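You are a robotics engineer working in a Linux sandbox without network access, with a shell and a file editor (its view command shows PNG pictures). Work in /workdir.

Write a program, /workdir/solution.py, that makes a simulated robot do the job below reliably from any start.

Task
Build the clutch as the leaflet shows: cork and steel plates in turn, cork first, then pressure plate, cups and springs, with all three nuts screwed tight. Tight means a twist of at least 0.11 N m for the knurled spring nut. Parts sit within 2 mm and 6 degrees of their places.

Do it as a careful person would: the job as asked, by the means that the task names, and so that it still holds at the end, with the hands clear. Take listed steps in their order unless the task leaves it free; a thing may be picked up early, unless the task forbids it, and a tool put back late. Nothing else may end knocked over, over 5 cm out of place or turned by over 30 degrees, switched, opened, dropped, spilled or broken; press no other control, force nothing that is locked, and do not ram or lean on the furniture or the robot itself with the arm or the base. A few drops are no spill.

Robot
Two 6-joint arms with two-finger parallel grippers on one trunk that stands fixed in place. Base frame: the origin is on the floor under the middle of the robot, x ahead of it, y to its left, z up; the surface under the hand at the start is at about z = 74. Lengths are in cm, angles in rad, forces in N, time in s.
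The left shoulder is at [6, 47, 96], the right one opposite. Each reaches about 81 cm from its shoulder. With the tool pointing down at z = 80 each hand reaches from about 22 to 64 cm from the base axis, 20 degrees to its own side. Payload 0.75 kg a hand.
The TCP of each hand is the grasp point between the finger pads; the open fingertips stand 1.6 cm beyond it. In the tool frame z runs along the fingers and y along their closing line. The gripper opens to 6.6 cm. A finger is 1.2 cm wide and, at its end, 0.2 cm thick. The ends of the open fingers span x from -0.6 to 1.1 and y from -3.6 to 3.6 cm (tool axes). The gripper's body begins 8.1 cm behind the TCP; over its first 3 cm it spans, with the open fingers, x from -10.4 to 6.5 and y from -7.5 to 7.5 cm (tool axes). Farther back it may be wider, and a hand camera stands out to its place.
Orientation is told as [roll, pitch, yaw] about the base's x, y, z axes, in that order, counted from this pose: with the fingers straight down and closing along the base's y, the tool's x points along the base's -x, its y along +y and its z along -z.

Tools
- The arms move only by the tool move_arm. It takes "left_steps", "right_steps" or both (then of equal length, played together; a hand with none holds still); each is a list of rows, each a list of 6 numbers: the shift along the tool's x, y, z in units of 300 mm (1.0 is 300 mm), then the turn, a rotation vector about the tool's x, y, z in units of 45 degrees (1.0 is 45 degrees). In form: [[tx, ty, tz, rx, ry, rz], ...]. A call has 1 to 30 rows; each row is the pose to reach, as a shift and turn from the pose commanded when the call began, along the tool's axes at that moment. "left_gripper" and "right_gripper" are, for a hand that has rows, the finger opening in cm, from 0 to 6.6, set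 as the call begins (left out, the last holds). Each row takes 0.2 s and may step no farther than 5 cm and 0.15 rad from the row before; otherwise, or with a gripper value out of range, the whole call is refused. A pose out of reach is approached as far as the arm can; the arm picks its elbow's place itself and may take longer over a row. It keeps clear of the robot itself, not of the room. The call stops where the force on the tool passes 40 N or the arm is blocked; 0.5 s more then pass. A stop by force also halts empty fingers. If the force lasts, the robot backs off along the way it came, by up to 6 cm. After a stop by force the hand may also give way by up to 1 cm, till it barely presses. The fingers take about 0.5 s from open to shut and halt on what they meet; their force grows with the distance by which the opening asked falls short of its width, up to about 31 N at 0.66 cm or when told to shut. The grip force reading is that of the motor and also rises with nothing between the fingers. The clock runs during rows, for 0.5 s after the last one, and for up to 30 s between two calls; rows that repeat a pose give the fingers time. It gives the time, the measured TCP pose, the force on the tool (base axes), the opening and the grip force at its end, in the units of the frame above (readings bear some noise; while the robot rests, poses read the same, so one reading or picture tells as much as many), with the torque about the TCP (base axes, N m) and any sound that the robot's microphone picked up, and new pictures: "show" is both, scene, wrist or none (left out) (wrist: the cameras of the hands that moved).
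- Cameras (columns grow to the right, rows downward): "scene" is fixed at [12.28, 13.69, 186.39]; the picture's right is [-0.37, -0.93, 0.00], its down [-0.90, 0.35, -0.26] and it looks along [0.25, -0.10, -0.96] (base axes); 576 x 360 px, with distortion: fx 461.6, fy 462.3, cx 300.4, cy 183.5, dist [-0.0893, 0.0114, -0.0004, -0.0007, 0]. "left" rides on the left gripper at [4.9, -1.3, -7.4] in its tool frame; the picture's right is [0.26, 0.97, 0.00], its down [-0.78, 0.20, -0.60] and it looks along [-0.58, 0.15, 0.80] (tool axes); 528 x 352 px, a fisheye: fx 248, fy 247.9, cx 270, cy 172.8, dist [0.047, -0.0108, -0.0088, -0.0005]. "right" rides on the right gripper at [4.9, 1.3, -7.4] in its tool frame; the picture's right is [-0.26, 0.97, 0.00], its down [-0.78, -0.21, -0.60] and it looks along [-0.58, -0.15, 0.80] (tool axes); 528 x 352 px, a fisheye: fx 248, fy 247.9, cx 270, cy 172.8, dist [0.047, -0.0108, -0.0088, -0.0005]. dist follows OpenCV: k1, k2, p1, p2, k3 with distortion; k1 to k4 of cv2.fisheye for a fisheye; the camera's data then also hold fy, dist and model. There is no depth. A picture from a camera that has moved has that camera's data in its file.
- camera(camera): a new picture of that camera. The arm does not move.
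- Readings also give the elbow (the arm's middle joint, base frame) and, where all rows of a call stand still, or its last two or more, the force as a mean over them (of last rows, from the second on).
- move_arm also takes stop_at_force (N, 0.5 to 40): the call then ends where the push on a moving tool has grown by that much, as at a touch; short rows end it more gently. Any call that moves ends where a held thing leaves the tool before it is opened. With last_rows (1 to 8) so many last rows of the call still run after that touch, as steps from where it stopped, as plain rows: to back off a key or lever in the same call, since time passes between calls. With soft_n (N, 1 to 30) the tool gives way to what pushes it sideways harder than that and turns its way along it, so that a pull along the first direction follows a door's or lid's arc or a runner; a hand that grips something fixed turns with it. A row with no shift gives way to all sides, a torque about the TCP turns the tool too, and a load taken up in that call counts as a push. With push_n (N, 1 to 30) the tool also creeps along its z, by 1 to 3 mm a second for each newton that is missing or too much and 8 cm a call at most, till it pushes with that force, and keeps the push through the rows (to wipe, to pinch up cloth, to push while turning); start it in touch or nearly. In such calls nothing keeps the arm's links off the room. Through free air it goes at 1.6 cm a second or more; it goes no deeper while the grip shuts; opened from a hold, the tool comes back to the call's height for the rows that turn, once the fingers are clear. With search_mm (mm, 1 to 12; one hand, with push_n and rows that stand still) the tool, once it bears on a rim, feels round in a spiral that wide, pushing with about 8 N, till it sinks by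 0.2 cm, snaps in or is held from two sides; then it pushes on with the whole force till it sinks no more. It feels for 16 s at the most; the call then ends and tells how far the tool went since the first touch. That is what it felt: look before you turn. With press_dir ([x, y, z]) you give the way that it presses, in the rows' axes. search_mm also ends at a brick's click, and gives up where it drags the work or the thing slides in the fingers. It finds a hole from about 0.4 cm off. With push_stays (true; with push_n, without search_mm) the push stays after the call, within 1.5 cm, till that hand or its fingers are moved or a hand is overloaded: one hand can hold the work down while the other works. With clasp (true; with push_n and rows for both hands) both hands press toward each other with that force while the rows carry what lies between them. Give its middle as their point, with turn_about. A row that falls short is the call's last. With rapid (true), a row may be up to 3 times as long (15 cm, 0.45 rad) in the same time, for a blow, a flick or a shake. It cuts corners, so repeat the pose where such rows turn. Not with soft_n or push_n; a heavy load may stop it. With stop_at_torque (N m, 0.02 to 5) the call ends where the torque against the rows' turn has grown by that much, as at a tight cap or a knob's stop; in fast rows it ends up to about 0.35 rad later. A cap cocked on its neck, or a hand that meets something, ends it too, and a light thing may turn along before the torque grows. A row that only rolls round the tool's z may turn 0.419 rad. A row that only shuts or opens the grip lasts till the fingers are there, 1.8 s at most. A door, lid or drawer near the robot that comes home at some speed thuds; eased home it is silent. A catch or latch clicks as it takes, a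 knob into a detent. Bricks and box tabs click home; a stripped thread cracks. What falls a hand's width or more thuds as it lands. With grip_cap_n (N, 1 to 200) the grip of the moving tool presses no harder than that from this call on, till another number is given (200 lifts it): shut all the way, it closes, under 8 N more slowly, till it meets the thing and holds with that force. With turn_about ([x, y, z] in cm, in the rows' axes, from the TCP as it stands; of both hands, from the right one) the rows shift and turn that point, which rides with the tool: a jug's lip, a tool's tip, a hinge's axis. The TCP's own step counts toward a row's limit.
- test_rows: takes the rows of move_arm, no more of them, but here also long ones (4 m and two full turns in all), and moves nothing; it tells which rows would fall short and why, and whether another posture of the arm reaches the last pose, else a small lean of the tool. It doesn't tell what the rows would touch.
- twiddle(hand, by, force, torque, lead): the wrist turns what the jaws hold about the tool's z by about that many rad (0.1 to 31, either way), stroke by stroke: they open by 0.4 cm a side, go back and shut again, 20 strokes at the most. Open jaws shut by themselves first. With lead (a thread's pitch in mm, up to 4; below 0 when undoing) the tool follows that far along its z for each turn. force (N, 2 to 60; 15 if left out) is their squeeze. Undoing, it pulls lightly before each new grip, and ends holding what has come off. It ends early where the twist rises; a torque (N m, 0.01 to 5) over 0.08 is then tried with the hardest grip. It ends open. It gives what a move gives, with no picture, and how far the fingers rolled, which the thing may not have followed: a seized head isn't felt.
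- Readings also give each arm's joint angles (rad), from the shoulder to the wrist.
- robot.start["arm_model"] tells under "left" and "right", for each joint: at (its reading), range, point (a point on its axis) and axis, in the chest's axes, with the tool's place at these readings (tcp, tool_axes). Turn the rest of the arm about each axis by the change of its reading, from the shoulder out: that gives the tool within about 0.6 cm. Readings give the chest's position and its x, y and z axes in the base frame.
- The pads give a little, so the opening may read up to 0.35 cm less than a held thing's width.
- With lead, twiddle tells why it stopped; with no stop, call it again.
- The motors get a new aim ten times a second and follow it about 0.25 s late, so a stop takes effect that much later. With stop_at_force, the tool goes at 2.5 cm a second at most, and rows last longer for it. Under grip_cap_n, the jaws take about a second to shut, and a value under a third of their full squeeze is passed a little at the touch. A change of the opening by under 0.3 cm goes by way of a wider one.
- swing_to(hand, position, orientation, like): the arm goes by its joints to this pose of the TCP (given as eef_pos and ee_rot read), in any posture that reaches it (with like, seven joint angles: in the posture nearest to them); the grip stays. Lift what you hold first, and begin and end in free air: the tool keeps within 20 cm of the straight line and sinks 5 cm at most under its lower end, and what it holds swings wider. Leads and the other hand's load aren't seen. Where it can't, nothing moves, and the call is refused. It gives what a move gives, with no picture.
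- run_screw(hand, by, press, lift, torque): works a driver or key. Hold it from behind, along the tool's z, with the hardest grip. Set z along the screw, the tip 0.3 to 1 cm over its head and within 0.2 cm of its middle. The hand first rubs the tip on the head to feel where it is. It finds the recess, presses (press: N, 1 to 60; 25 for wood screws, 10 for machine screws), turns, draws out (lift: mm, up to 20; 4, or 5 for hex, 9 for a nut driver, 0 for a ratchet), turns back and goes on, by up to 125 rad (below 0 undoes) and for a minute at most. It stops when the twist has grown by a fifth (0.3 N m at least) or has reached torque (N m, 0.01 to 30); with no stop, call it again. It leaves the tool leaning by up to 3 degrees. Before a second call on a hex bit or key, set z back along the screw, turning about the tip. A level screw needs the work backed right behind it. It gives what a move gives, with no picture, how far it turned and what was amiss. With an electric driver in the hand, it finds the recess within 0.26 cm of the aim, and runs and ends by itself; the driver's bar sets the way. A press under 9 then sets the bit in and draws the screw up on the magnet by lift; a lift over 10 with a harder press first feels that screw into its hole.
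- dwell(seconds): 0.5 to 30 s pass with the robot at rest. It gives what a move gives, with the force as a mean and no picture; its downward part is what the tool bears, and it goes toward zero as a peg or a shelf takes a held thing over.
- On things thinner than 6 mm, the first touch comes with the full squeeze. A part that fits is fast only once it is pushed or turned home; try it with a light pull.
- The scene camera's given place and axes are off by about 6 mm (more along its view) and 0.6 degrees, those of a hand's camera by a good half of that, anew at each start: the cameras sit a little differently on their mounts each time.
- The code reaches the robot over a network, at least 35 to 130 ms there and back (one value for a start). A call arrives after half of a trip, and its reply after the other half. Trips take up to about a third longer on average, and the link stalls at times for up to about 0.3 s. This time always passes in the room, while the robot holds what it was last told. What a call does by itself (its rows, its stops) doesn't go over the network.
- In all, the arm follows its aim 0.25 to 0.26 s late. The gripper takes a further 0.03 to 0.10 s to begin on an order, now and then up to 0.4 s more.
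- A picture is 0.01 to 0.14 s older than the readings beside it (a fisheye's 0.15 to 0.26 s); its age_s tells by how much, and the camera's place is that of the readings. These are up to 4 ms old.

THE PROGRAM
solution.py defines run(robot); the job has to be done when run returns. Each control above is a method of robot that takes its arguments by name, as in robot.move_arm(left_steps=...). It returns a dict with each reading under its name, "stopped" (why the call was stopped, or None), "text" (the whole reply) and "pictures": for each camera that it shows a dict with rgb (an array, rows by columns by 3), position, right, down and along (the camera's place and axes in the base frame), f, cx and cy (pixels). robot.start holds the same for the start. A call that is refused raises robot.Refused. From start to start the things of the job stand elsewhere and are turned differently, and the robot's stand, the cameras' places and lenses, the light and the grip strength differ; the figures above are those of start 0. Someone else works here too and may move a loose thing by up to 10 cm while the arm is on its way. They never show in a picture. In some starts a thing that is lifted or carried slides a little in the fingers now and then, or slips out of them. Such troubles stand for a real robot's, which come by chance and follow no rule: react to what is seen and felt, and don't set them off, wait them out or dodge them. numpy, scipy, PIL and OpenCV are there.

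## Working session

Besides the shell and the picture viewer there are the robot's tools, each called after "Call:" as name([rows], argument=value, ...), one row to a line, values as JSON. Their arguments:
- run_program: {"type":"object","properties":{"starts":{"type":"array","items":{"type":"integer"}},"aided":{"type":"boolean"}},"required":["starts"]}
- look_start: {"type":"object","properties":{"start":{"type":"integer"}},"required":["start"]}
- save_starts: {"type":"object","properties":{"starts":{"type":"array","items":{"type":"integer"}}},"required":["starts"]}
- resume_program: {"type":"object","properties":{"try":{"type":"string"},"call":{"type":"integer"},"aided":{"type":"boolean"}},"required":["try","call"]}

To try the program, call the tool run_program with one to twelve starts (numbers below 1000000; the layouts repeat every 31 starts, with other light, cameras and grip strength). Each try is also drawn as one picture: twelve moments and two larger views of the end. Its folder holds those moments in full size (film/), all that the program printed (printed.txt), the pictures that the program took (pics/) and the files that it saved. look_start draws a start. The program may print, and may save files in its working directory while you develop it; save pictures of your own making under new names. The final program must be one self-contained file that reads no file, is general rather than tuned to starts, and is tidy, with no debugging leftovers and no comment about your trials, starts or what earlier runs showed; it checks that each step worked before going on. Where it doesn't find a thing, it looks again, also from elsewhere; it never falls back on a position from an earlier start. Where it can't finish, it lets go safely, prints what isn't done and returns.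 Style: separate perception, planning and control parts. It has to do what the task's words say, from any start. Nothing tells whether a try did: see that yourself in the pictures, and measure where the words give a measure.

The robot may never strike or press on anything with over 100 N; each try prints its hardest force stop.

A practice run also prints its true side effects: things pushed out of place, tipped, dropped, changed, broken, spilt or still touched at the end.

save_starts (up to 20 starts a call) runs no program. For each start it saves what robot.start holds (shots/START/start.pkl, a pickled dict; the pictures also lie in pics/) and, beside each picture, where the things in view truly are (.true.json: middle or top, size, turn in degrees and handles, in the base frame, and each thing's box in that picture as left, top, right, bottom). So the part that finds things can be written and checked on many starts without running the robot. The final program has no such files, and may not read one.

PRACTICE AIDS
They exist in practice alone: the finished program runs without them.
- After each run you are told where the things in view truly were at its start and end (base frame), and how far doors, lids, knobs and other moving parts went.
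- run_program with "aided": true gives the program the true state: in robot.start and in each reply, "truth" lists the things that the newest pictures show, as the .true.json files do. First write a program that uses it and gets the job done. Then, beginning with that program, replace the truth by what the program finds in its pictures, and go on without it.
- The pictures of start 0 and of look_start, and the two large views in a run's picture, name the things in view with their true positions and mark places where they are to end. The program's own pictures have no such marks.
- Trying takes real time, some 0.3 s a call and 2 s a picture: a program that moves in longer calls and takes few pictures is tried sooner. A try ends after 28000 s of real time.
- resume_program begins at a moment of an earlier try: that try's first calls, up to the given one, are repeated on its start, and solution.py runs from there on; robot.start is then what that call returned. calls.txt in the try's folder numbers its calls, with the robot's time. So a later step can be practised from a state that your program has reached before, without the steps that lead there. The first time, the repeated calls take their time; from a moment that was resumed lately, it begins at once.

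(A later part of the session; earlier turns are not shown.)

```bash
cd /workdir; cat src/c_vision.py src/d_calibration.py
```

```text
# --------------------------------------------------------------------------
# Perception: pictures, and fitting shapes to them
# --------------------------------------------------------------------------

Fit = namedtuple("Fit", "pose information support count")
WIDE_SPREADS = (8, 6, 5, 4, 3, 2, 1.5, 1, 0.8)


class Picture:
    """One picture of a hand's fisheye camera, taken from the pose `camera`."""

    def __init__(self, data, camera):
        self.camera = camera
        self.focal = np.array([data["f"], data["fy"]], np.float32)
        self.centre = np.array([data["cx"], data["cy"]], np.float32)
        self.lens = [float(k) for k in data["dist"]]
        self.colour = cv2.GaussianBlur(data["rgb"].astype(np.float32), (0, 0), 0.5)
        self.slope_x = cv2.Scharr(self.colour, -1, 1, 0, scale=1 / 32)
        self.slope_y = cv2.Scharr(self.colour, -1, 0, 1, scale=1 / 32)
        lit = (data["rgb"].max(axis=2) > 12).astype(np.uint8)
        rim = cv2.convexHull(cv2.findNonZero(cv2.erode(lit, np.ones((3, 3), np.uint8))))
        self.free = cv2.fillConvexPoly(np.zeros_like(lit), rim, 1)
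        self.free = cv2.erode(self.free, np.ones((5, 5), np.uint8), borderValue=0)
        grain = np.linalg.norm(self.slope_x, axis=2)[self.free > 0]
        self.faint = max(3.0, 3.0 * np.percentile(grain, 40))
        self.directions = {}

    def distorted(self, angle):
        square, k = angle * angle, self.lens
        return 1 + square * (k[0] + square * (k[1] + square * (k[2] + square * k[3])))

    def pixels(self, points):
        """Pixels of points given in the camera's frame."""
        radius = np.hypot(points[..., 0], points[..., 1]) + 1e-9
        angle = np.minimum(np.arctan2(radius, points[..., 2]), 1.35)
        return points[..., :2] * (angle * self.distorted(angle) / radius)[..., None] * self.focal + self.centre

    def project(self, points):
        """Pixels of points given in the base frame."""
        return self.pixels(apply(inverse(self.camera), points))

    def rays(self, pixels):
        """Directions of pixels in the base frame."""
        flat = (np.asarray(pixels, float) - self.centre) / self.focal
        radius = np.linalg.norm(flat, axis=-1) + 1e-9
        angle = radius
        for _ in range(6):
            angle = radius / self.distorted(np.minimum(angle, 1.35))
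        rays = np.concatenate([flat * (np.sin(angle) / radius)[..., None], np.cos(angle)[..., None]], -1)
        return rays @ self.camera[:3, :3].T

    def on_level(self, pixels, height):
        """Where pixels lie if they show something at this height."""
        rays = self.rays(pixels)
        length = (height - self.camera[2, 3]) / np.minimum(rays[..., 2], -1e-3)
        return self.camera[:3, 3] + rays * length[..., None]

    def eye_in(self, frame):
        return apply(inverse(frame), self.camera[:3, 3])

    def hide(self, hull, margin=3):
        """Leaves out what a convex body, given by its corners in the base frame, covers."""
        share = np.linspace(0, 1, 4)[:, None, None, None]
        points = hull[None, :, None] * share + hull[None, None, :] * (1 - share)
        outline = cv2.convexHull(np.round(self.project(points.reshape(-1, 3))).astype(np.int32))
        cv2.fillConvexPoly(self.free, outline, 0)
        cv2.polylines(self.free, [outline], True, 0, 2 * margin)

    def shows(self, pixels):
        return sample(self.free, pixels, cv2.INTER_NEAREST) > 0

    def edge_directions(self, blur):
        if blur not in self.directions:
            self.directions[blur] = edge_directions(self.slope_x, self.slope_y, self.free, self.faint, blur)
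        return self.directions[blur]


class LevelView:
    """A patch of a picture laid out on a level plane: rows run along x, columns along y."""

    def __init__(self, picture, centre, reach, pitch):
        count = int(reach / pitch)
        steps = np.arange(-count, count + 1, dtype=np.float32) * pitch
        self.points = np.stack(np.broadcast_arrays(
            centre[0] + steps[:, None], centre[1] + steps[None, :], np.float32(centre[2])), -1).astype(np.float32)
        pixels = picture.project(self.points)
        self.pitch, self.faint = pitch, picture.faint
        self.free = picture.shows(pixels).astype(np.float32)
        sight = picture.camera[:3, 3] - self.points
        distance = np.linalg.norm(sight, axis=2)
        self.clear = (self.free > 0) & (distance < 48) & (sight[..., 2] > 0.55 * distance)
        shrink = pitch * picture.focal[0] / np.linalg.norm(picture.camera[:3, 3] - centre)
        self.colour = sample(cv2.GaussianBlur(picture.colour, (0, 0), 0.3 * shrink + 0.1), pixels)

    def matches(self, outline, yaws, blur, count):
        """The poses at which a flat line drawing best matches the picture's edges."""
        field = edge_directions(cv2.Scharr(self.colour, -1, 0, 1, scale=1 / 32),
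                                cv2.Scharr(self.colour, -1, 1, 0, scale=1 / 32),
                                self.free, self.faint, blur / self.pitch)
        layers = [np.ascontiguousarray(field[..., 0]), np.ascontiguousarray(field[..., 1]), self.free]
        scores = []
        for yaw in yaws:
            points, tangents = (rows @ rot_z(yaw).T for rows in outline)
            cells = np.round(points[:, :2] / self.pitch).astype(int)
            half = np.abs(cells).max(axis=0)
            stencil = np.zeros((3, *(2 * half + 1)), np.float32)
            x, y = tangents[:, 0], tangents[:, 1]
            for layer, values in zip(stencil, (y * y - x * x, -2 * x * y, 1)):
                np.add.at(layer, tuple((cells + half).T), values)
            even, odd, shown = (cv2.filter2D(layer, -1, kernel, borderType=cv2.BORDER_CONSTANT)
                                for layer, kernel in zip(layers, stencil))
            scores.append((even + odd) / (shown + 0.4 * len(points)))
        best, which = np.max(scores, axis=0), np.argmax(scores, axis=0)
        return [(best[cell], flat_pose(*self.points[cell], yaws[which[cell]]))
                for cell in peaks_of(best, max(2.4 * blur, 0.7) / self.pitch, count)]

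    def blobs(self, tints):
        """For each tint, how much each place is a small spot of it that stands out on all sides."""
        tones = tones_of(cv2.GaussianBlur(self.colour, (0, 0), 0.25 / self.pitch))
        contrast = np.inf
        for angle in np.arange(8) * np.pi / 8:
            shift = np.round(1.7 * heading(angle)[:2] / self.pitch).astype(int)
            sides = [np.linalg.norm(tones - np.roll(tones, side * shift, (0, 1)), axis=2) for side in (-1, 1)]
            contrast = np.minimum(contrast, 0.7 * np.minimum(*sides) + 0.3 * np.maximum(*sides))
        return np.array([np.where(self.clear, contrast * likeness(tones, tint), np.nan) for tint in tints], np.float32)


def tones_of(colour):
    """Lightness, redness and yellowness; the last two do not change with the light's strength."""
    red, green, blue = np.moveaxis(np.log(colour + 15), -1, 0)
    return np.stack([0.5 * green, 1.5 * (red - green), green - blue], -1)


def likeness(tones, tint):
    """How well tones lie within a range of redness and yellowness."""
    excess = tones[..., 1:] - np.clip(tones[..., 1:], *np.float32(tint))
    return np.exp(-np.sum(excess ** 2, axis=-1) / (2 * 0.14 ** 2))


def peaks_of(scores, radius, count):
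    """The cells of the highest local maxima."""
    peaks = np.argwhere(scores >= cv2.dilate(scores, disc(radius).astype(np.uint8)))
    return [tuple(cell) for cell in peaks[np.argsort(-scores[tuple(peaks.T)])][:count]]


def median_of(maps):
    """The median of some maps where they are not NaN, played down where few are."""
    ranked, count = np.sort(maps, axis=0), np.isfinite(maps).sum(axis=0)
    middle = np.take_along_axis(ranked, np.array([np.maximum(count - 1, 0) // 2, count // 2]), 0).mean(axis=0)
    return np.nan_to_num(middle * count / (count + 0.5)).astype(np.float32)


def edge_directions(slope_x, slope_y, free, faint, blur):
    """Cosine and sine of twice the direction across the edges, weighted by their presence."""
    xx, yy, xy = (np.einsum("ijk,ijk->ij", a, b) for a, b in (
        (slope_x, slope_x), (slope_y, slope_y), (slope_x, slope_y)))
    weight = free / (xx + yy + np.float32(2 * faint ** 2))
    return cv2.GaussianBlur(np.dstack([(xx - yy) * weight, 2 * xy * weight]), (0, 0), blur)


def sample(image, pixels, method=cv2.INTER_LINEAR):
    grid = np.ascontiguousarray(pixels, np.float32)
    grid = grid.reshape(-1, 1, 2) if grid.ndim < 3 else grid.reshape(-1, *grid.shape[-2:])
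    return cv2.remap(image, grid, None, method).reshape(pixels.shape[:-1] + image.shape[2:])


def disc(radius):
    steps = np.arange(-int(radius), int(radius) + 1)
    return (np.hypot(steps[:, None], steps) <= radius).astype(np.float32)


def edge_scores(picture, shape, poses, blur=1.5):
    """How well a shape's edges match the picture at each of some poses close to each other."""
    poses = np.asarray(poses)
    points, tangents, seen = shape.edges(picture.eye_in(poses[len(poses) // 2]))
    keep = np.flatnonzero(seen)[::1 + seen.sum() // 260]
    points, tangents, scores = points[keep].astype(np.float32), tangents[keep].astype(np.float32), []
    for local in np.array_split((inverse(picture.camera) @ poses).astype(np.float32), 1 + len(poses) // 300):
        turns = local[:, :3, :3].transpose(0, 2, 1)
        places = points @ turns + local[:, None, :3, 3]
        pixels = picture.pixels(places)
        x, y = np.moveaxis(picture.pixels(places + 0.02 * tangents @ turns) - pixels, -1, 0)
        field = sample(picture.edge_directions(blur), pixels)
        match = (field[..., 0] * (y * y - x * x) - field[..., 1] * 2 * x * y) / (x * x + y * y + 1e-9)
        scores.append(match.sum(axis=1) / (picture.shows(pixels).sum(axis=1) + 0.25 * len(keep)))
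    return np.concatenate(scores)


def slid(start, reach, spacing, yaws=(0.0,)):
    """Poses on a level grid round a pose, each turned about its own z by the yaws."""
    count = int(round(reach / spacing))
    shifts = np.arange(-count, count + 1) * spacing
    turned = np.array([start @ pose(rot_z(yaw)) for yaw in yaws])
    poses = np.tile(turned, (len(shifts), len(shifts), 1, 1, 1))
    poses[..., 0, 3] += shifts[:, None, None]
    poses[..., 1, 3] += shifts[None, :, None]
    return poses.reshape(-1, 4, 4)


def edge_offsets(picture, place, points, tangents, spread):
    """Looks across each model edge for the picture's edges.

    Gives the offsets in pixels, their weights, how the offsets answer a step of the
    shape, and how well each point is borne out where it stands.
    """
    local = inverse(picture.camera) @ place
    places = apply(local, points)
    pixels = picture.pixels(places)
    motion = np.stack([(picture.pixels(places + 1e-3 * local[:3, k]) - pixels) / 1e-3 for k in range(3)], -1)
    along = unit(np.einsum("nij,nj->ni", motion, tangents))
    across = np.c_[along[:, 1], -along[:, 0]]
    pull = np.einsum("ni,nij->nj", across, motion)
    reach = 2.5 * spread + 1.5
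    offsets = np.linspace(-reach, reach, 2 * int(min(reach / 0.5, max(12, reach))) + 1)
    probes = pixels[:, None] + offsets[None, :, None] * across[:, None]
    slope_x, slope_y = sample(picture.slope_x, probes), sample(picture.slope_y, probes)
    normal = np.linalg.norm(slope_x * across[:, :1, None] + slope_y * across[:, 1:, None], axis=2)
    skew = np.linalg.norm(slope_x * along[:, :1, None] + slope_y * along[:, 1:, None], axis=2)
    before, here, after = normal[:, :-2], normal[:, 1:-1], normal[:, 2:]
    peak = (here > before) & (here >= after) & picture.shows(probes)[:, 1:-1]
    nudge = np.clip(0.5 * (after - before) / np.maximum(2 * here - before - after, 1e-6), -0.5, 0.5)
    found = offsets[1:-1] + nudge * (offsets[1] - offsets[0])
    strength = peak * np.maximum(here ** 2 - 3 * skew[:, 1:-1] ** 2, 0)
    strength /= strength + picture.faint ** 2 + 0.1 * strength.max(axis=1, keepdims=True)
    chance = strength * np.exp(-0.5 * (found / spread) ** 2)
    total = chance.sum(axis=1) + 1e-9
    mean = (chance * found).sum(axis=1) / total
    variance = (chance * found ** 2).sum(axis=1) / total - mean ** 2
    weight = total / (total + 0.25) / (variance + 0.15 + 0.1 * spread ** 2)
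    borne = (strength * np.exp(-0.5 * (found / 0.7) ** 2)).max(axis=1)
    return mean, weight, np.c_[pull, np.cross(points, pull)], borne


def doubt(shift, rise, lean, spin):
    """Information matrix of a guessed pose from its spreads in cm and degrees."""
    return np.diag(1 / np.array([shift, shift, rise, lean * DEG, lean * DEG, spin * DEG]) ** 2)


def in_axes(information, rotation):
    """An information matrix for a frame whose axes are the columns of a rotation."""
    both = np.kron(np.eye(2), rotation)
    return both.T @ information @ both


def fit_shape(picture, shape, guess, prior, spreads=(2.5, 2, 1.5, 1, 0.8, 0.7), start=None):
    """Draws a shape onto the picture's edges; `prior` tells how far the guess is trusted."""
    place = guess if start is None else start
    for spread in spreads:
        points, tangents, seen = shape.edges(picture.eye_in(place))
        seen = seen & picture.shows(picture.project(apply(place, points)))
        if seen.sum() < 8:
            return Fit(guess, np.zeros((6, 6)), 0.0, 0)
        for _ in range(2):
            offset, weight, answer, borne = edge_offsets(picture, place, points[seen], tangents[seen], spread)
            weighted = 0.15 * answer.T * weight
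            information = weighted @ answer
            step = np.linalg.solve(information + prior, weighted @ offset + prior @ step_between(place, guess))
            place = place @ step_pose(step)
    return Fit(place, information, borne.mean(), int(seen.sum()))


def find_fingertips(picture, tool, gap):
    """Fits the fingertips near where the tool is thought to be."""
    shape, shifts = Fingertips(gap), np.arange(-0.8, 0.81, 0.1)
    poses = tool @ np.array([pose(None, shift) for shift in itertools.product(shifts, shifts, shifts[2::3])])
    return fit_shape(picture, shape, tool, doubt(0.3, 0.3, 0.35, 0.35),
                     start=poses[np.argmax(edge_scores(picture, shape, poses, 2))])


def merit(fit):
    """How surely a fit shows its shape: well borne out along much of its edges."""
    return fit.support * fit.count / (fit.count + 25)


def find_tray(picture, tray, centre, reach):
    """Looks for a tray near a point on the table; the camera's pose may be far off."""
    view = LevelView(picture, centre + tray.top * UP, reach + tray.size, 0.4)
    matches = view.matches(tray.outline(), np.arange(-20, 21, 4) * DEG, 0.7, 2)
    return max((fit_shape(picture, tray, raised(place, -tray.top), doubt(2, 2, 4, 3), WIDE_SPREADS)
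                for _, place in matches), key=merit)


def find_leaflet(picture, leaflet, guess):
    poses = slid(guess, 16, 1.0, np.arange(-16, 17, 4) * DEG)
    best = np.argsort(-edge_scores(picture, leaflet, poses, 4))[:40:8]
    return max((fit_shape(picture, leaflet, poses[k], doubt(2, 0.3, 0.5, 3), WIDE_SPREADS) for k in best), key=merit)


def turned_fit(picture, shape, guess, prior):
    """Fits a round shape whose centre is about known but not its turn."""
    period = 2 * np.pi / shape.symmetry
    poses = slid(guess, 0.2, 0.2, np.arange(-period / 2, period / 2, 3 * DEG))
    start = poses[np.argmax(edge_scores(picture, shape, poses, 1.0))]
    return fit_shape(picture, shape, start, prior)


def find_plates(picture, shape, centre, reach, count, prior):
    """Fits of a kind of plate that lies about level with a point and within reach of it."""
    view = LevelView(picture, centre, reach + 6, 0.16)
    return [turned_fit(picture, shape, place, prior)
            for score, place in view.matches(shape.outline(), [0.0], 0.16, count) if score > 0.12]


def nearby_fit(picture, shape, guess, prior, reach=0.6):
    """Fits a shape that lies close to a guess."""
    poses = slid(guess, reach, 0.15, (-2 * DEG, 0, 2 * DEG))
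    return fit_shape(picture, shape, guess, prior, start=poses[np.argmax(edge_scores(picture, shape, poses))])


def filling(picture, shape, place):
    """How much a small part's outline is filled with its tint, and how much the tint lies just outside it."""
    steps = np.arange(-2.6, 2.61, 0.2)
    sight = unit(place[:3, 3] - picture.camera[:3, 3])
    across = unit(np.cross(sight, picture.camera[:3, 0]))
    plane = (place[:3, 3] + steps[:, None, None] * across + steps[:, None] * np.cross(sight, across)).reshape(-1, 3)
    rays = plane[:, None] + steps[4:-4:2, None] * unit(plane - picture.camera[:3, 3])[:, None]
    depth = cylinder_distance(apply(inverse(place), rays), shape.radius, shape.bottom, shape.top).min(axis=1)
    pixels = picture.project(plane)
    like, shown = likeness(tones_of(sample(picture.colour, pixels)), shape.tint), picture.shows(pixels)
    return [np.sum(like[zone & shown]) / (np.sum(zone & shown) + 1) for zone in (
        depth < -0.05, (depth > 0.15) & (depth < 0.5))]


def all_round(picture, shape, place):
    """How well the weakest third of a small part's outline is borne out."""
    points, tangents, seen = shape.edges(picture.eye_in(place))
    pixels = picture.project(apply(place, points))
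    seen = seen & picture.shows(pixels)
    if seen.sum() < 15:
        return 0.0
    x, y = (pixels[seen] - picture.project(place[:3, 3])).T
    share = np.exp(5 * np.cos(np.arctan2(y, x)[:, None] - np.arange(12) * np.pi / 6) - 5)
    sectors = edge_offsets(picture, place, points[seen], tangents[seen], 0.8)[3] @ share / (share.sum(axis=0) + 0.5)
    return np.sort(sectors[share.sum(axis=0) > 1])[:4].mean()


def step_across(picture, place, radius, height):
    """How much the lightness of a round body changes across a circle on it."""
    x, y, _ = picture.eye_in(place)
    arcs = [arc(radius, height + shift, 16, np.arctan2(y, x) - 1.1, np.arctan2(y, x) + 1.1)[0] for shift in (-0.17, 0.17)]
    below, above = (tones_of(sample(picture.colour, picture.project(apply(place, points))))[:, 0] for points in arcs)
    return np.abs(above - below).mean()


def is_lying(place):
    return abs(place[2, 2]) < 0.7


def best_slid(picture, shape, guess, reach, spacing):
    """The score and the pose of the best match of a shape within reach of a guess."""
    poses = slid(guess, reach, spacing)
    scores = edge_scores(picture, shape, poses, 1.2)
    return scores.max(), poses[np.argmax(scores)]


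def resting_fit(picture, shape, start):
    """Fits a small part that rests about as given."""
    prior = in_axes(doubt(0.4, 0.12, 0.5, 6 if is_lying(start) else 0.5), start[:3, :3])
    return fit_shape(picture, shape, start, prior, (1.5, 1, 0.8, 0.7))


def is_there(picture, shape, fit):
    """Whether a fit truly shows a part."""
    if isinstance(shape, Plate):
        return merit(fit) > 0.4
    note('   there', shape.name, '%.2f %.2f %.2f' % (fit.support, all_round(picture, shape, fit.pose), filling(picture, shape, fit.pose)[0]))
    return (filling(picture, shape, fit.pose)[0] > 0.55
            and all_round(picture, shape, fit.pose) > (0.23 if isinstance(shape, Cup) else 0.1))


def find_sleeve(picture, shape, feet):
    """Fits a small part that stands or lies in any way near one of some points."""
    def worth(fit):
        inside, outside = filling(picture, shape, fit.pose)
        return (0.5 * fit.support + 0.5 * all_round(picture, shape, fit.pose) + 0.3 * (inside - outside)
                + 0.04 * fit.pose[2, 2])

    starts = [best_slid(picture, shape, shifted(rest, foot), 1.8, 0.15) for foot in feet for rest in shape.rests()]
    starts.sort(key=lambda start: -start[0] - (not is_lying(start[1])))
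    fit = max((resting_fit(picture, shape, start) for _, start in starts[:8 + 2 * len(feet)]), key=worth)
    if isinstance(shape, Nut) and is_lying(fit.pose):
        steps = [step_across(picture, fit.pose, shape.collar, side * shape.shoulder) for side in (1, -1)]
        fit = resting_fit(picture, shape, fit.pose @ pose(rot_x(np.pi * np.argmax(steps))))
    return fit


def find_basket(picture, basket, centre, reach):
    """Looks for the basket near a point on the table: first for its blue base, then for its wall."""
    view = LevelView(picture, centre + basket.base_top * UP, reach + 8, 0.4)
    blue = view.free * (view.colour[..., 2] > 1.2 * view.colour[..., 0] + 4)
    around = cv2.filter2D(blue, -1, disc(9.5 / view.pitch), borderType=cv2.BORDER_CONSTANT)
    base = view.points[around >= 0.9 * around.max()].mean(axis=0)
    view = LevelView(picture, np.array([*base[:2], TABLE + basket.wall_top]), 11, 0.16)
    fits = [turned_fit(picture, basket, raised(place, -basket.wall_top), doubt(0.6, 0.5, 1, 3))
            for _, place in view.matches(basket.outline(), [0.0], 0.16, 3)]
    best = max(fits, key=merit)
    return max((fit_shape(picture, basket, best.pose @ pose(rot_z(k * np.pi / 3)), doubt(0.6, 0.5, 1, 3))
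                for k in range(6)), key=merit)


# --------------------------------------------------------------------------
# Perception: how far the hands and their cameras truly are from the readings
# --------------------------------------------------------------------------

Sighting = namedtuple("Sighting", "hand joints landmark view covariance")
Shot = namedtuple("Shot", "hand joints gap data")


def read_tool(reply, hand):
    rotation = Rotation.from_euler("xyz", reply[hand + "_ee_rot"]).as_matrix()
    return pose(rotation @ DOWNWARD, reply[hand + "_eef_pos"])


def read_camera(data):
    rotation = Rotation.from_matrix(np.c_[data["right"], data["down"], data["along"]])
    return pose(rotation.as_matrix(), data["position"])


def swings(axes, points, frame):
    """The steps of a frame, in its own axes, for turns about some axes through points."""
    return np.c_[np.cross(axes, frame[:3, 3] - points) @ frame[:3, :3], axes @ frame[:3, :3]].T


class Calibration:
    """Fits each arm's errors to its sightings of landmarks that stand on the table.

    An arm has six joint offsets, three sags under its weight and six errors of its camera's mount.
    """

    SAGGING = [1, 2, 4]
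    SPREADS = np.r_[[3 * DEG] * 6, [0.5 * DEG] * 3, [0.3] * 3, [0.35 * DEG] * 3]
    JOINT_NOISE = 0.0015
    MOST_SIGHTINGS = 90

    def __init__(self, start):
        self.linkage, self.mount, self.errors, self.prior = {}, {}, {}, {}
        self.sightings = []
        for hand, side in SIDES.items():
            self.linkage[hand] = linkage = Linkage(start["arm_model"][hand], np.array(start["chest position"]))
            self.mount[hand] = inverse(read_tool(start, hand)) @ read_camera(start["pictures"][hand])
            self.errors[hand] = np.zeros(15)
            information = np.diag(self.SPREADS ** -2)
            usual = pose(DOWNWARD, (42, 25 * side, 85))
            tip = swings(*linkage.axes(linkage.joints(usual)), usual)[:3] / 0.7
            information[:6, :6] += tip.T @ tip
            self.prior[hand] = information, np.zeros(15)

    def offsets(self, hand, joints):
        offsets = self.errors[hand][:6].copy()
        offsets[self.SAGGING] += self.errors[hand][6:9] * self.linkage[hand].levers(joints)
        return offsets

    def tool(self, hand, joints):
        """The true pose of a tool at these joint readings."""
        return self.linkage[hand].forward(joints + self.offsets(hand, joints))

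    def lens(self, hand):
        """The camera's pose in its tool's frame."""
        return self.mount[hand] @ step_pose(self.errors[hand][9:])

    def joints(self, hand, tool, least_elbow=0.0):
        """The joint readings at which a tool truly has this pose."""
        true = self.linkage[hand].joints(tool, least_elbow)
        return true - self.offsets(hand, true - self.offsets(hand, true))

    def picture(self, shot):
        """A shot as a picture at its true pose, with the fingers masked out."""
        tool = self.tool(shot.hand, shot.joints)
        picture = Picture(shot.data, tool @ self.lens(shot.hand))
        for hull in Fingertips(shot.gap).hulls():
            picture.hide(apply(tool, hull))
        return picture

    def learn_mount(self, shot):
        """Finds how the camera sits from the fingertips in its picture."""
        mount = self.mount[shot.hand]
        fit = find_fingertips(Picture(shot.data, mount), np.eye(4), shot.gap)
        if fit.support < 0.5:
            return False
        errors = step_between(mount, inverse(fit.pose) @ mount)
        answer = self.mount_answer(mount, np.eye(4))
        information = answer.T @ fit.information @ answer + np.diag(self.SPREADS[9:] ** -2)
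        self.errors[shot.hand][9:] = self.prior[shot.hand][1][9:] = errors
        self.prior[shot.hand][0][9:, 9:] = information
        return True

    @staticmethod
    def mount_answer(camera, seen):
        axes = camera[:3, :3].T
        return np.c_[np.r_[(axes @ seen[:3, :3]).T, np.zeros((3, 3))], swings(axes, camera[:3, 3], seen)]

    def note(self, shot, picture, landmark, fit):
        covariance = np.linalg.inv(fit.information + doubt(5, 5, 10, 10))
        view = inverse(picture.camera) @ fit.pose
        self.sightings.append(Sighting(shot.hand, shot.joints, landmark, view, covariance))
        if len(self.sightings) > self.MOST_SIGHTINGS:
            self.sightings.pop(self.most_redundant())

    def most_redundant(self):
        joints = np.array([sighting.joints for sighting in self.sightings])
        same = np.array([[a.landmark is b.landmark and a.hand == b.hand for a in self.sightings]
                         for b in self.sightings])
        distance = np.linalg.norm(joints[:, None] - joints[None], axis=2)
        return int(np.argmin(np.where(np.triu(same, 1), distance, np.inf).min(axis=1)))

    def linearised(self, sighting):
        """A sighting's miss, its weight, and how it answers the arm's errors and the landmark's place."""
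        hand, joints, linkage = sighting.hand, sighting.joints, self.linkage[sighting.hand]
        true = joints + self.offsets(hand, joints)
        camera = linkage.forward(true) @ self.lens(hand)
        seen = camera @ sighting.view
        by_joints = swings(*linkage.axes(true), seen)
        by_arm = np.c_[by_joints, by_joints[:, self.SAGGING] * linkage.levers(joints),
                       self.mount_answer(camera, seen)]
        by_landmark = -np.eye(6)[:, [0, 1, 5]]
        weight = np.linalg.inv(sighting.covariance + self.JOINT_NOISE ** 2 * by_joints @ by_joints.T
                               + np.linalg.inv(doubt(0.03, 0.04, 0.08, 0.08)))
        return step_between(seen, sighting.landmark.pose), weight, np.c_[by_arm, by_landmark]

    def solve(self, rounds=2):
        landmarks = list({id(sighting.landmark): sighting.landmark for sighting in self.sightings}.values())
        start = {hand: 15 * k for k, hand in enumerate(SIDES)}
        size = 30 + 3 * len(landmarks)
        for remaining in reversed(range(rounds)):
            information, pull = 1e-6 * np.eye(size), np.zeros(size)
            for hand, (prior, mean) in self.prior.items():
                span = slice(start[hand], start[hand] + 15)
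                information[span, span] += prior
                pull[span] += prior @ (mean - self.errors[hand])
            for sighting in self.sightings:
                miss, weight, answer = self.linearised(sighting)
                weight = weight / (1 + miss @ weight @ miss / (20 * 3 ** remaining))
                columns = np.r_[start[sighting.hand] + np.arange(15),
                                30 + 3 * landmarks.index(sighting.landmark) + np.arange(3)]
                information[np.ix_(columns, columns)] += answer.T @ weight @ answer
                pull[columns] += answer.T @ weight @ miss
            step = np.linalg.solve(information, pull)
            for hand in SIDES:
                self.errors[hand] += step[start[hand]:start[hand] + 15]
            for landmark, (x, y, yaw) in zip(landmarks, step[30:].reshape(-1, 3)):
                landmark.pose = landmark.pose @ flat_pose(x, y, 0, yaw)
```

```bash
cd /workdir; cat src/e_scene.py src/h_space.py
```

```text
# --------------------------------------------------------------------------
# Perception: what is where
# --------------------------------------------------------------------------

def standing(place):
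    return flat_pose(place[0, 3], place[1, 3], TABLE, yaw_of(place))


def of_kind(things, shape):
    return [thing for thing in things if thing.shape.name == shape.name]


class Scene:
    """The things on the table as they were last seen."""

    WORKPLACE = (-20, -49), (22, 49)

    def __init__(self, start):
        self.calibration = Calibration(start)
        self.trays, self.basket, self.leaflet, self.parts = {}, None, None, []
        self.leads, self.basket_lost, self.mounts_known = [], False, set()

    def middle(self):
        """The frame on the table between the two trays."""
        return blend(self.trays["left"].pose, self.trays["right"].pose, 0.5)

    def spot_tray(self, shot):
        """Looks for the tray on a hand's own side."""
        hand, side = shot.hand, SIDES[shot.hand]
        if hand not in self.mounts_known and self.calibration.learn_mount(shot):
            self.mounts_known.add(hand)
        if hand not in self.trays:
            picture = self.calibration.picture(shot)
            fit = find_tray(picture, Tray(side), np.array([48, 10 + 32 * side, TABLE]), 22)
            if merit(fit) > 0.45:
                self.trays[hand] = Thing(Tray(side), standing(fit.pose))
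                self.calibration.note(shot, picture, self.trays[hand], fit)
                self.calibration.solve(4)
        return hand in self.trays and hand in self.mounts_known

    def spot_basket(self, picture, centre, reach):
        shape = self.basket.shape if self.basket else Basket()
        fit = find_basket(picture, shape, centre, reach)
        note('basket', tell(fit.pose), merit(fit))
        if merit(fit) > 0.38:
            self.basket, self.basket_lost = Thing(shape, standing(fit.pose)), False
        return merit(fit) > 0.38

    def spot_leaflet(self, picture):
        fit = find_leaflet(picture, Leaflet(), self.middle() @ flat_pose(18, 0, 0))
        note('leaflet', tell(inverse(self.middle()) @ fit.pose), merit(fit))
        if merit(fit) > 0.4:
            self.leaflet = Thing(Leaflet(), standing(fit.pose))
        return merit(fit) > 0.4

    def calibrate(self, shot):
        """Betters the calibration by the trays and the basket in a shot."""
        picture = self.calibration.picture(shot)
        rough = sum(sighting.hand == shot.hand for sighting in self.calibration.sightings) < 4
        for thing in [*self.trays.values(), *filter(None, [self.basket])]:
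            if picture.shows(picture.project(apply(thing.pose, thing.shape.edges(picture.eye_in(thing.pose))[0]))
                             ).mean() > 0.35:
                fit = nearby_fit(picture, thing.shape, thing.pose, doubt(1, 1, 2, 2))
                if rough and thing is not self.basket:
                    fit = max(fit, find_tray(picture, thing.shape, thing.pose[:3, 3], 5), key=merit)
                if merit(fit) > (0.4 if thing is self.basket else 0.55):
                    self.calibration.note(shot, picture, thing, fit)
        self.calibration.solve(3 if rough else 1)

    def missing(self, shape):
        """How many parts of a kind are neither in the basket nor known on the table."""
        return (len(of_kind(seats(self.basket.shape), shape))
                - len(of_kind(self.parts + self.basket.shape.mounted, shape)))

    def lose(self, part):
        """Keeps only a lead to a part that is not as it was thought to be."""
        self.parts.remove(part)
        self.leads.append(part)

    def lying_on(self, part):
        """The known parts that lie on a plate."""
        return [other for other in self.parts if isinstance(part.shape, Plate) and other is not part
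                and apart(other.pose, part.pose) < 4.1 + other.shape.size
                and other.pose[2, 3] + other.shape.bottom > part.pose[2, 3] - 0.5 * part.shape.thick - 0.1
                and other.pose[2, 3] > part.pose[2, 3]]

    def things(self):
        return [*self.trays.values(), *filter(None, (self.basket, self.leaflet)), *self.parts]

    def support(self, point):
        """The height of the table or the tray under a point."""
        for tray in self.trays.values():
            if box_distance(apply(inverse(tray.pose), point)[:2], *tray.shape.bounds()) < 0:
                return TABLE + Tray.top
        return TABLE

    def uncovered(self, shot):
        """A shot as a picture less what the basket, the leaflet and the known parts cover."""
        picture = self.calibration.picture(shot)
        for thing in [self.basket, self.leaflet, *self.parts]:
            for hull in thing.shape.hulls():
                picture.hide(apply(thing.pose, hull), 1)
        return picture

    def is_new(self, shape, place):
        """Whether a part at a place would be another than the known ones."""
        if isinstance(shape, Plate):
            return all(apart(place, other.pose) > 2.5 for other in of_kind(self.parts, shape) + [self.basket])
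        return all(apart(place, other.pose) > 1.1 for other in self.parts if isinstance(other.shape, Sleeve))

    def suspect_plates(self, shots, shape, centre, reach):
        """Places at which the shots seem to show a kind of plate, the likeliest first."""
        found = []
        for shot in shots:
            picture = self.calibration.picture(shot)
            for level in (TABLE + 0.6, TABLE + Tray.rail_top + 0.3):
                found += [(merit(fit), fit.pose) for fit in find_plates(
                    picture, shape, np.array([*centre[:2], level]), reach, 4, doubt(0.5, 0.6, 4, 4))]
        places = []
        for score, place in sorted(found, key=first, reverse=True):
            if score > 0.25 and self.is_new(shape, place) and all(apart(place, other[1]) > 2.5 for other in places):
                places.append((score, place))
        return places

    def suspect_sleeves(self, shots, shapes, centre, reach):
        """For each of some kinds of small part, the places at which the shots seem to show one."""
        maps = []
        for shot in shots:
            view = LevelView(self.uncovered(shot), np.array([*centre[:2], TABLE + Tray.top]), reach, 0.25)
            maps.append(view.blobs([shape.tint for shape in shapes]))
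        beyond = box_distance(apply(inverse(self.middle()), view.points)[..., :2], *self.WORKPLACE)
        suspects = []
        for kind in np.swapaxes(maps, 0, 1):
            scores = cv2.GaussianBlur(median_of(kind), (0, 0), 1) * np.interp(beyond, (0, 4, 12), (1, 0.5, 0))
            suspects.append([(scores[cell], flat_pose(*view.points[cell]))
                             for cell in peaks_of(scores, 5, 8) if scores[cell] > 0.06])
        return suspects

    def identify(self, picture, shape, place):
        """The pose of a part that seems to be near a place, or None if it is not there."""
        if isinstance(shape, Plate):
            fits = [nearby_fit(picture, shape, place, doubt(0.5, 0.5, 3, 4), 1.0)]
            fits += find_plates(picture, shape, place[:3, 3], 1.5, 2, doubt(0.5, 0.5, 4, 4))
            fit = max(fits, key=merit)
        else:
            levels = {self.support(place[:3, 3] + 1.5 * heading(k * np.pi / 2)) for k in range(4)}
            fit = find_sleeve(picture, shape, [picture.on_level(picture.project(place[:3, 3]), level + 1) - UP
                                               for level in levels])
        note('identify', shape.name, tell(fit.pose), '%.2f %d' % (fit.support, fit.count), true_near(shape, fit.pose))
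        return fit.pose if is_there(picture, shape, fit) else None

    def refit(self, picture, part, reach):
        """The pose of a part within reach of its last place, or None if it is not there."""
        shape, last = part.shape, part.pose
        if isinstance(shape, Plate):
            fit = nearby_fit(picture, shape, last, doubt(0.5, 0.2, 1.5, 4), reach)
        else:
            height = self.support(last[:3, 3]) + (shape.rests()[-1][2, 3] if is_lying(last) else shape.top)
            guess = raised(last, height - last[2, 3]) if abs(height - last[2, 3]) < 0.5 else last
            fit = resting_fit(picture, shape, best_slid(picture, shape, guess, reach, 0.1)[1])
        note('sight', shape.name, tell(fit.pose), '%.2f %d' % (fit.support, fit.count), fit.pose[:3, 3] - last[:3, 3], true_near(shape, fit.pose))
        return fit.pose if is_there(picture, shape, fit) else None

    def refit_held(self, picture, tool, shape, held, firm):
        """Fits a part in the fingers anew; if it was `firm` there, only clear signs show that it has slid."""
        spreads = np.array([0.25, 0.06, 0.2, 1.5 * DEG, 3 * DEG, 1.5 * DEG])
        prior, passes = in_axes(np.diag(spreads ** -2), held[:3, :3]), (2, 1.5, 1, 0.8, 0.7)
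        steps = np.arange(-0.5, 0.51, 0.1)
        poses = np.array([tool @ pose(None, (x, 0, z)) @ held for x in steps for z in steps[1::2]])
        start = poses[np.argmax(edge_scores(picture, shape, poses, 1.5))]
        loose = fit_shape(picture, shape, tool @ held, prior, passes, start)
        if not firm:
            return loose
        tight = fit_shape(picture, shape, tool @ held, 12 * prior, passes[2:])
        return loose if loose.support > tight.support + 0.07 else tight

    def refit_basket(self, picture, screens=(), settled=False):
        """Fits the basket anew, and tells whether it is there; if `settled` it was just seen from about here."""
        basket = self.basket
        shape = Screened(basket.shape, basket.pose, screens, picture.camera)
        if settled:
            fit = fit_shape(picture, shape, basket.pose, doubt(0.08, 0.08, 0.3, 0.4), (1.5, 1, 0.8, 0.7))
        else:
            fit = nearby_fit(picture, shape, basket.pose, doubt(0.3, 0.2, 0.5, 1))
        note('  basket', '%.2f %d' % (fit.support, fit.count), tell(fit.pose), true_near(Basket, fit.pose))
        if fit.support > 0.36 and fit.count > 25:
            basket.pose = fit.pose
        return basket.pose is fit.pose

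    def seat_fit(self, picture, seat):
        """Finds a part at or over its seat, level or tipped; the pose is in the basket's frame."""
        shape, frame = seat.shape, self.basket.pose
        if isinstance(shape, Plate):
            hang = max(Basket.hub_top + shape.thick - seat.pose[2, 3], 0.35)
            guesses = [seat.pose, raised(seat.pose, hang)] + [
                shifted(pose(turn(hang / 7.8 * heading(k * np.pi / 3))) @ pose(seat.pose[:3, :3]), seat.pose[:3, 3] + 0.63 * hang * UP)
                for k in range(6)]
            prior = doubt(0.2, 0.2, 2, 3)
        else:
            guesses = [raised(seat.pose, rise) for rise in np.arange(0, 4.1, 0.4)]
            prior = doubt(0.1, 0.3, 2, 1)
        fits = [fit_shape(picture, Screened(shape, frame @ guess, [self.basket], picture.camera), frame @ guess, prior,
                          (2, 1.2, 0.8, 0.7)) for guess in guesses]
        note('  seat fits', np.array([merit(fit) for fit in fits]))
        fit = max(fits, key=merit)
        return fit._replace(pose=inverse(frame) @ fit.pose)


# --------------------------------------------------------------------------
# Planning: where a hand can be, and how it gets there
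# --------------------------------------------------------------------------

def lattice(low, high, spacing):
    """Points on the faces of a box."""
    axes = [np.linspace(a, b, 2 + int((b - a) / spacing)) for a, b in zip(low, high)]
    points = np.array(list(itertools.product(*axes)))
    return points[box_distance(points, low, high) > -1e-6]


HAND_BODY = np.concatenate([
    lattice((-2.9, -7.5, -11), (2.9, 7.5, -7), 3), lattice((3.8, -2.9, -9), (6.6, 2.9, -6.2), 2.5),
    lattice((-10.5, -2.3, -15), (-5.5, 2.3, -10), 3), lattice((-3.5, -3.5, -23), (3.5, 3.5, -12), 5)])


def finger_points(gap):
    """Points on both fingers, in the tool's frame."""
    shape, points = Fingertips(gap), []
    for side, rise in itertools.product((-1, 1), (0, 0.3, 0.7, 1.1, 1.5, 2, 2.6, 3.3, 4, 5, 6.5)):
        corners = shape.corners(side, rise)
        points += list(np.linspace(corners[::2], corners[1::2], 5))
    return np.concatenate(points)


def pointing(yaw, lean=0.0, toward=0.0):
    """A tool's rotation: its camera looks along yaw, and its fingers lean off the vertical toward a heading."""
    return rot_z(toward) @ rot_y(-lean) @ rot_z(yaw - toward) @ DOWNWARD


class Space:
    """Knows which poses the arms reach and how far these keep from the things on the table."""

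    LOW = np.array([-2.0, -1.2, 0.3, -1.9, 0.3, -2.8])
    HIGH = np.array([2.0, 1.36, 2.75, 1.9, 2.12, 2.8])

    def __init__(self, scene):
        self.scene, self.calibration = scene, scene.calibration

    def bearing(self, hand, point):
        offset = point - self.calibration.linkage[hand].shoulder
        return np.arctan2(offset[1], offset[0])

    def strain(self, hand, tool):
        """How awkward a pose is for an arm; infinite where it is out of reach."""
        joints = self.calibration.joints(hand, tool)
        room = np.minimum(joints - self.LOW, self.HIGH - joints)
        if room.min() < 0:
            return np.inf
        return np.sum(np.maximum(0.3 - room, 0)) + 0.08 * joints[3] ** 2 + 0.03 * joints[5] ** 2

    def gaps(self, points, ignore=(), enough=3.0):
        """The distance from each point to the table and the things on it, as far as it matters."""
        gaps = np.minimum(points[:, 2] - TABLE, enough)
        for thing in self.scene.things():
            if thing not in ignore:
                near = np.linalg.norm(points - thing.pose[:3, 3], axis=1) < thing.shape.size + enough
                if near.any():
                    gaps[near] = np.minimum(gaps[near], thing.shape.distance(apply(inverse(thing.pose), points[near])))
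        return gaps

    def clearance(self, points, ignore=()):
        return self.gaps(points, ignore).min()

    def view(self, hand, target, distance, spin=0.0, slant=0.0):
        """The cost and the pose of a free hand that sees a target, at about this turn of the wrist and slant."""
        bearing, points = self.bearing(hand, target), np.r_[HAND_BODY, finger_points(6.6)]
        eye, sight = self.calibration.lens(hand)[:3, 3], unit(np.array([-0.33, 0.09 * SIDES[hand], 1.0]))
        options = []
        for lean, twist, back in itertools.product(np.arange(-14, 56, 7) * DEG, np.arange(-4, 5) * 0.65, (0, 4, 8)):
            rotation = pointing(bearing + spin + twist, lean, bearing)
            tool = pose(rotation, target - rotation @ (eye + (distance + back) * sight))
            amiss = abs(np.arccos(-(rotation @ sight)[2]) - slant) + 0.3 * min(abs(twist), 1) + 0.05 * back
            options.append((self.strain(hand, tool) + amiss, tool))
        best = (np.inf, None)
        for cost, tool in sorted(options, key=first):
            if cost < best[0] and self.clearance(apply(tool, points)) > 2:
                line_of_sight = target + np.arange(3, 11)[:, None] * unit(apply(tool, eye) - target)
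                best = min(best, (cost + 0.4 * max(1.5 - self.clearance(line_of_sight), 0), tool), key=first)
        return best

    def route(self, hand, start, goal, points):
        """Joint readings that lead from one posture to another, high enough for points that ride with the tool."""
        ends = [self.calibration.tool(hand, joints) for joints in (start, goal)]
        needed = min([2.0] + [self.clearance(apply(tool, points)) - 0.3 for tool in ends])
        best = (-np.inf, None)
        for level in (0, 84, 88, 92, 97, 103):
            corners = [self.calibration.joints(hand, raised(tool, level - tool[2, 3]), 0.35)
                       for tool in ends if level > tool[2, 3]]
            corners = [np.clip(joints, self.LOW, self.HIGH) for joints in corners] + [goal]
            least = min(self.clearance(apply(self.calibration.tool(hand, joints), points))
                        for a, b in zip([start] + corners, corners)
                        for joints in np.linspace(a, b, 3 + int(np.abs(b - a) @ [20, 20, 12, 8, 8, 4])))
            if least >= needed:
                return corners
            best = max(best, (least, corners), key=first)
        return best[1]
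```

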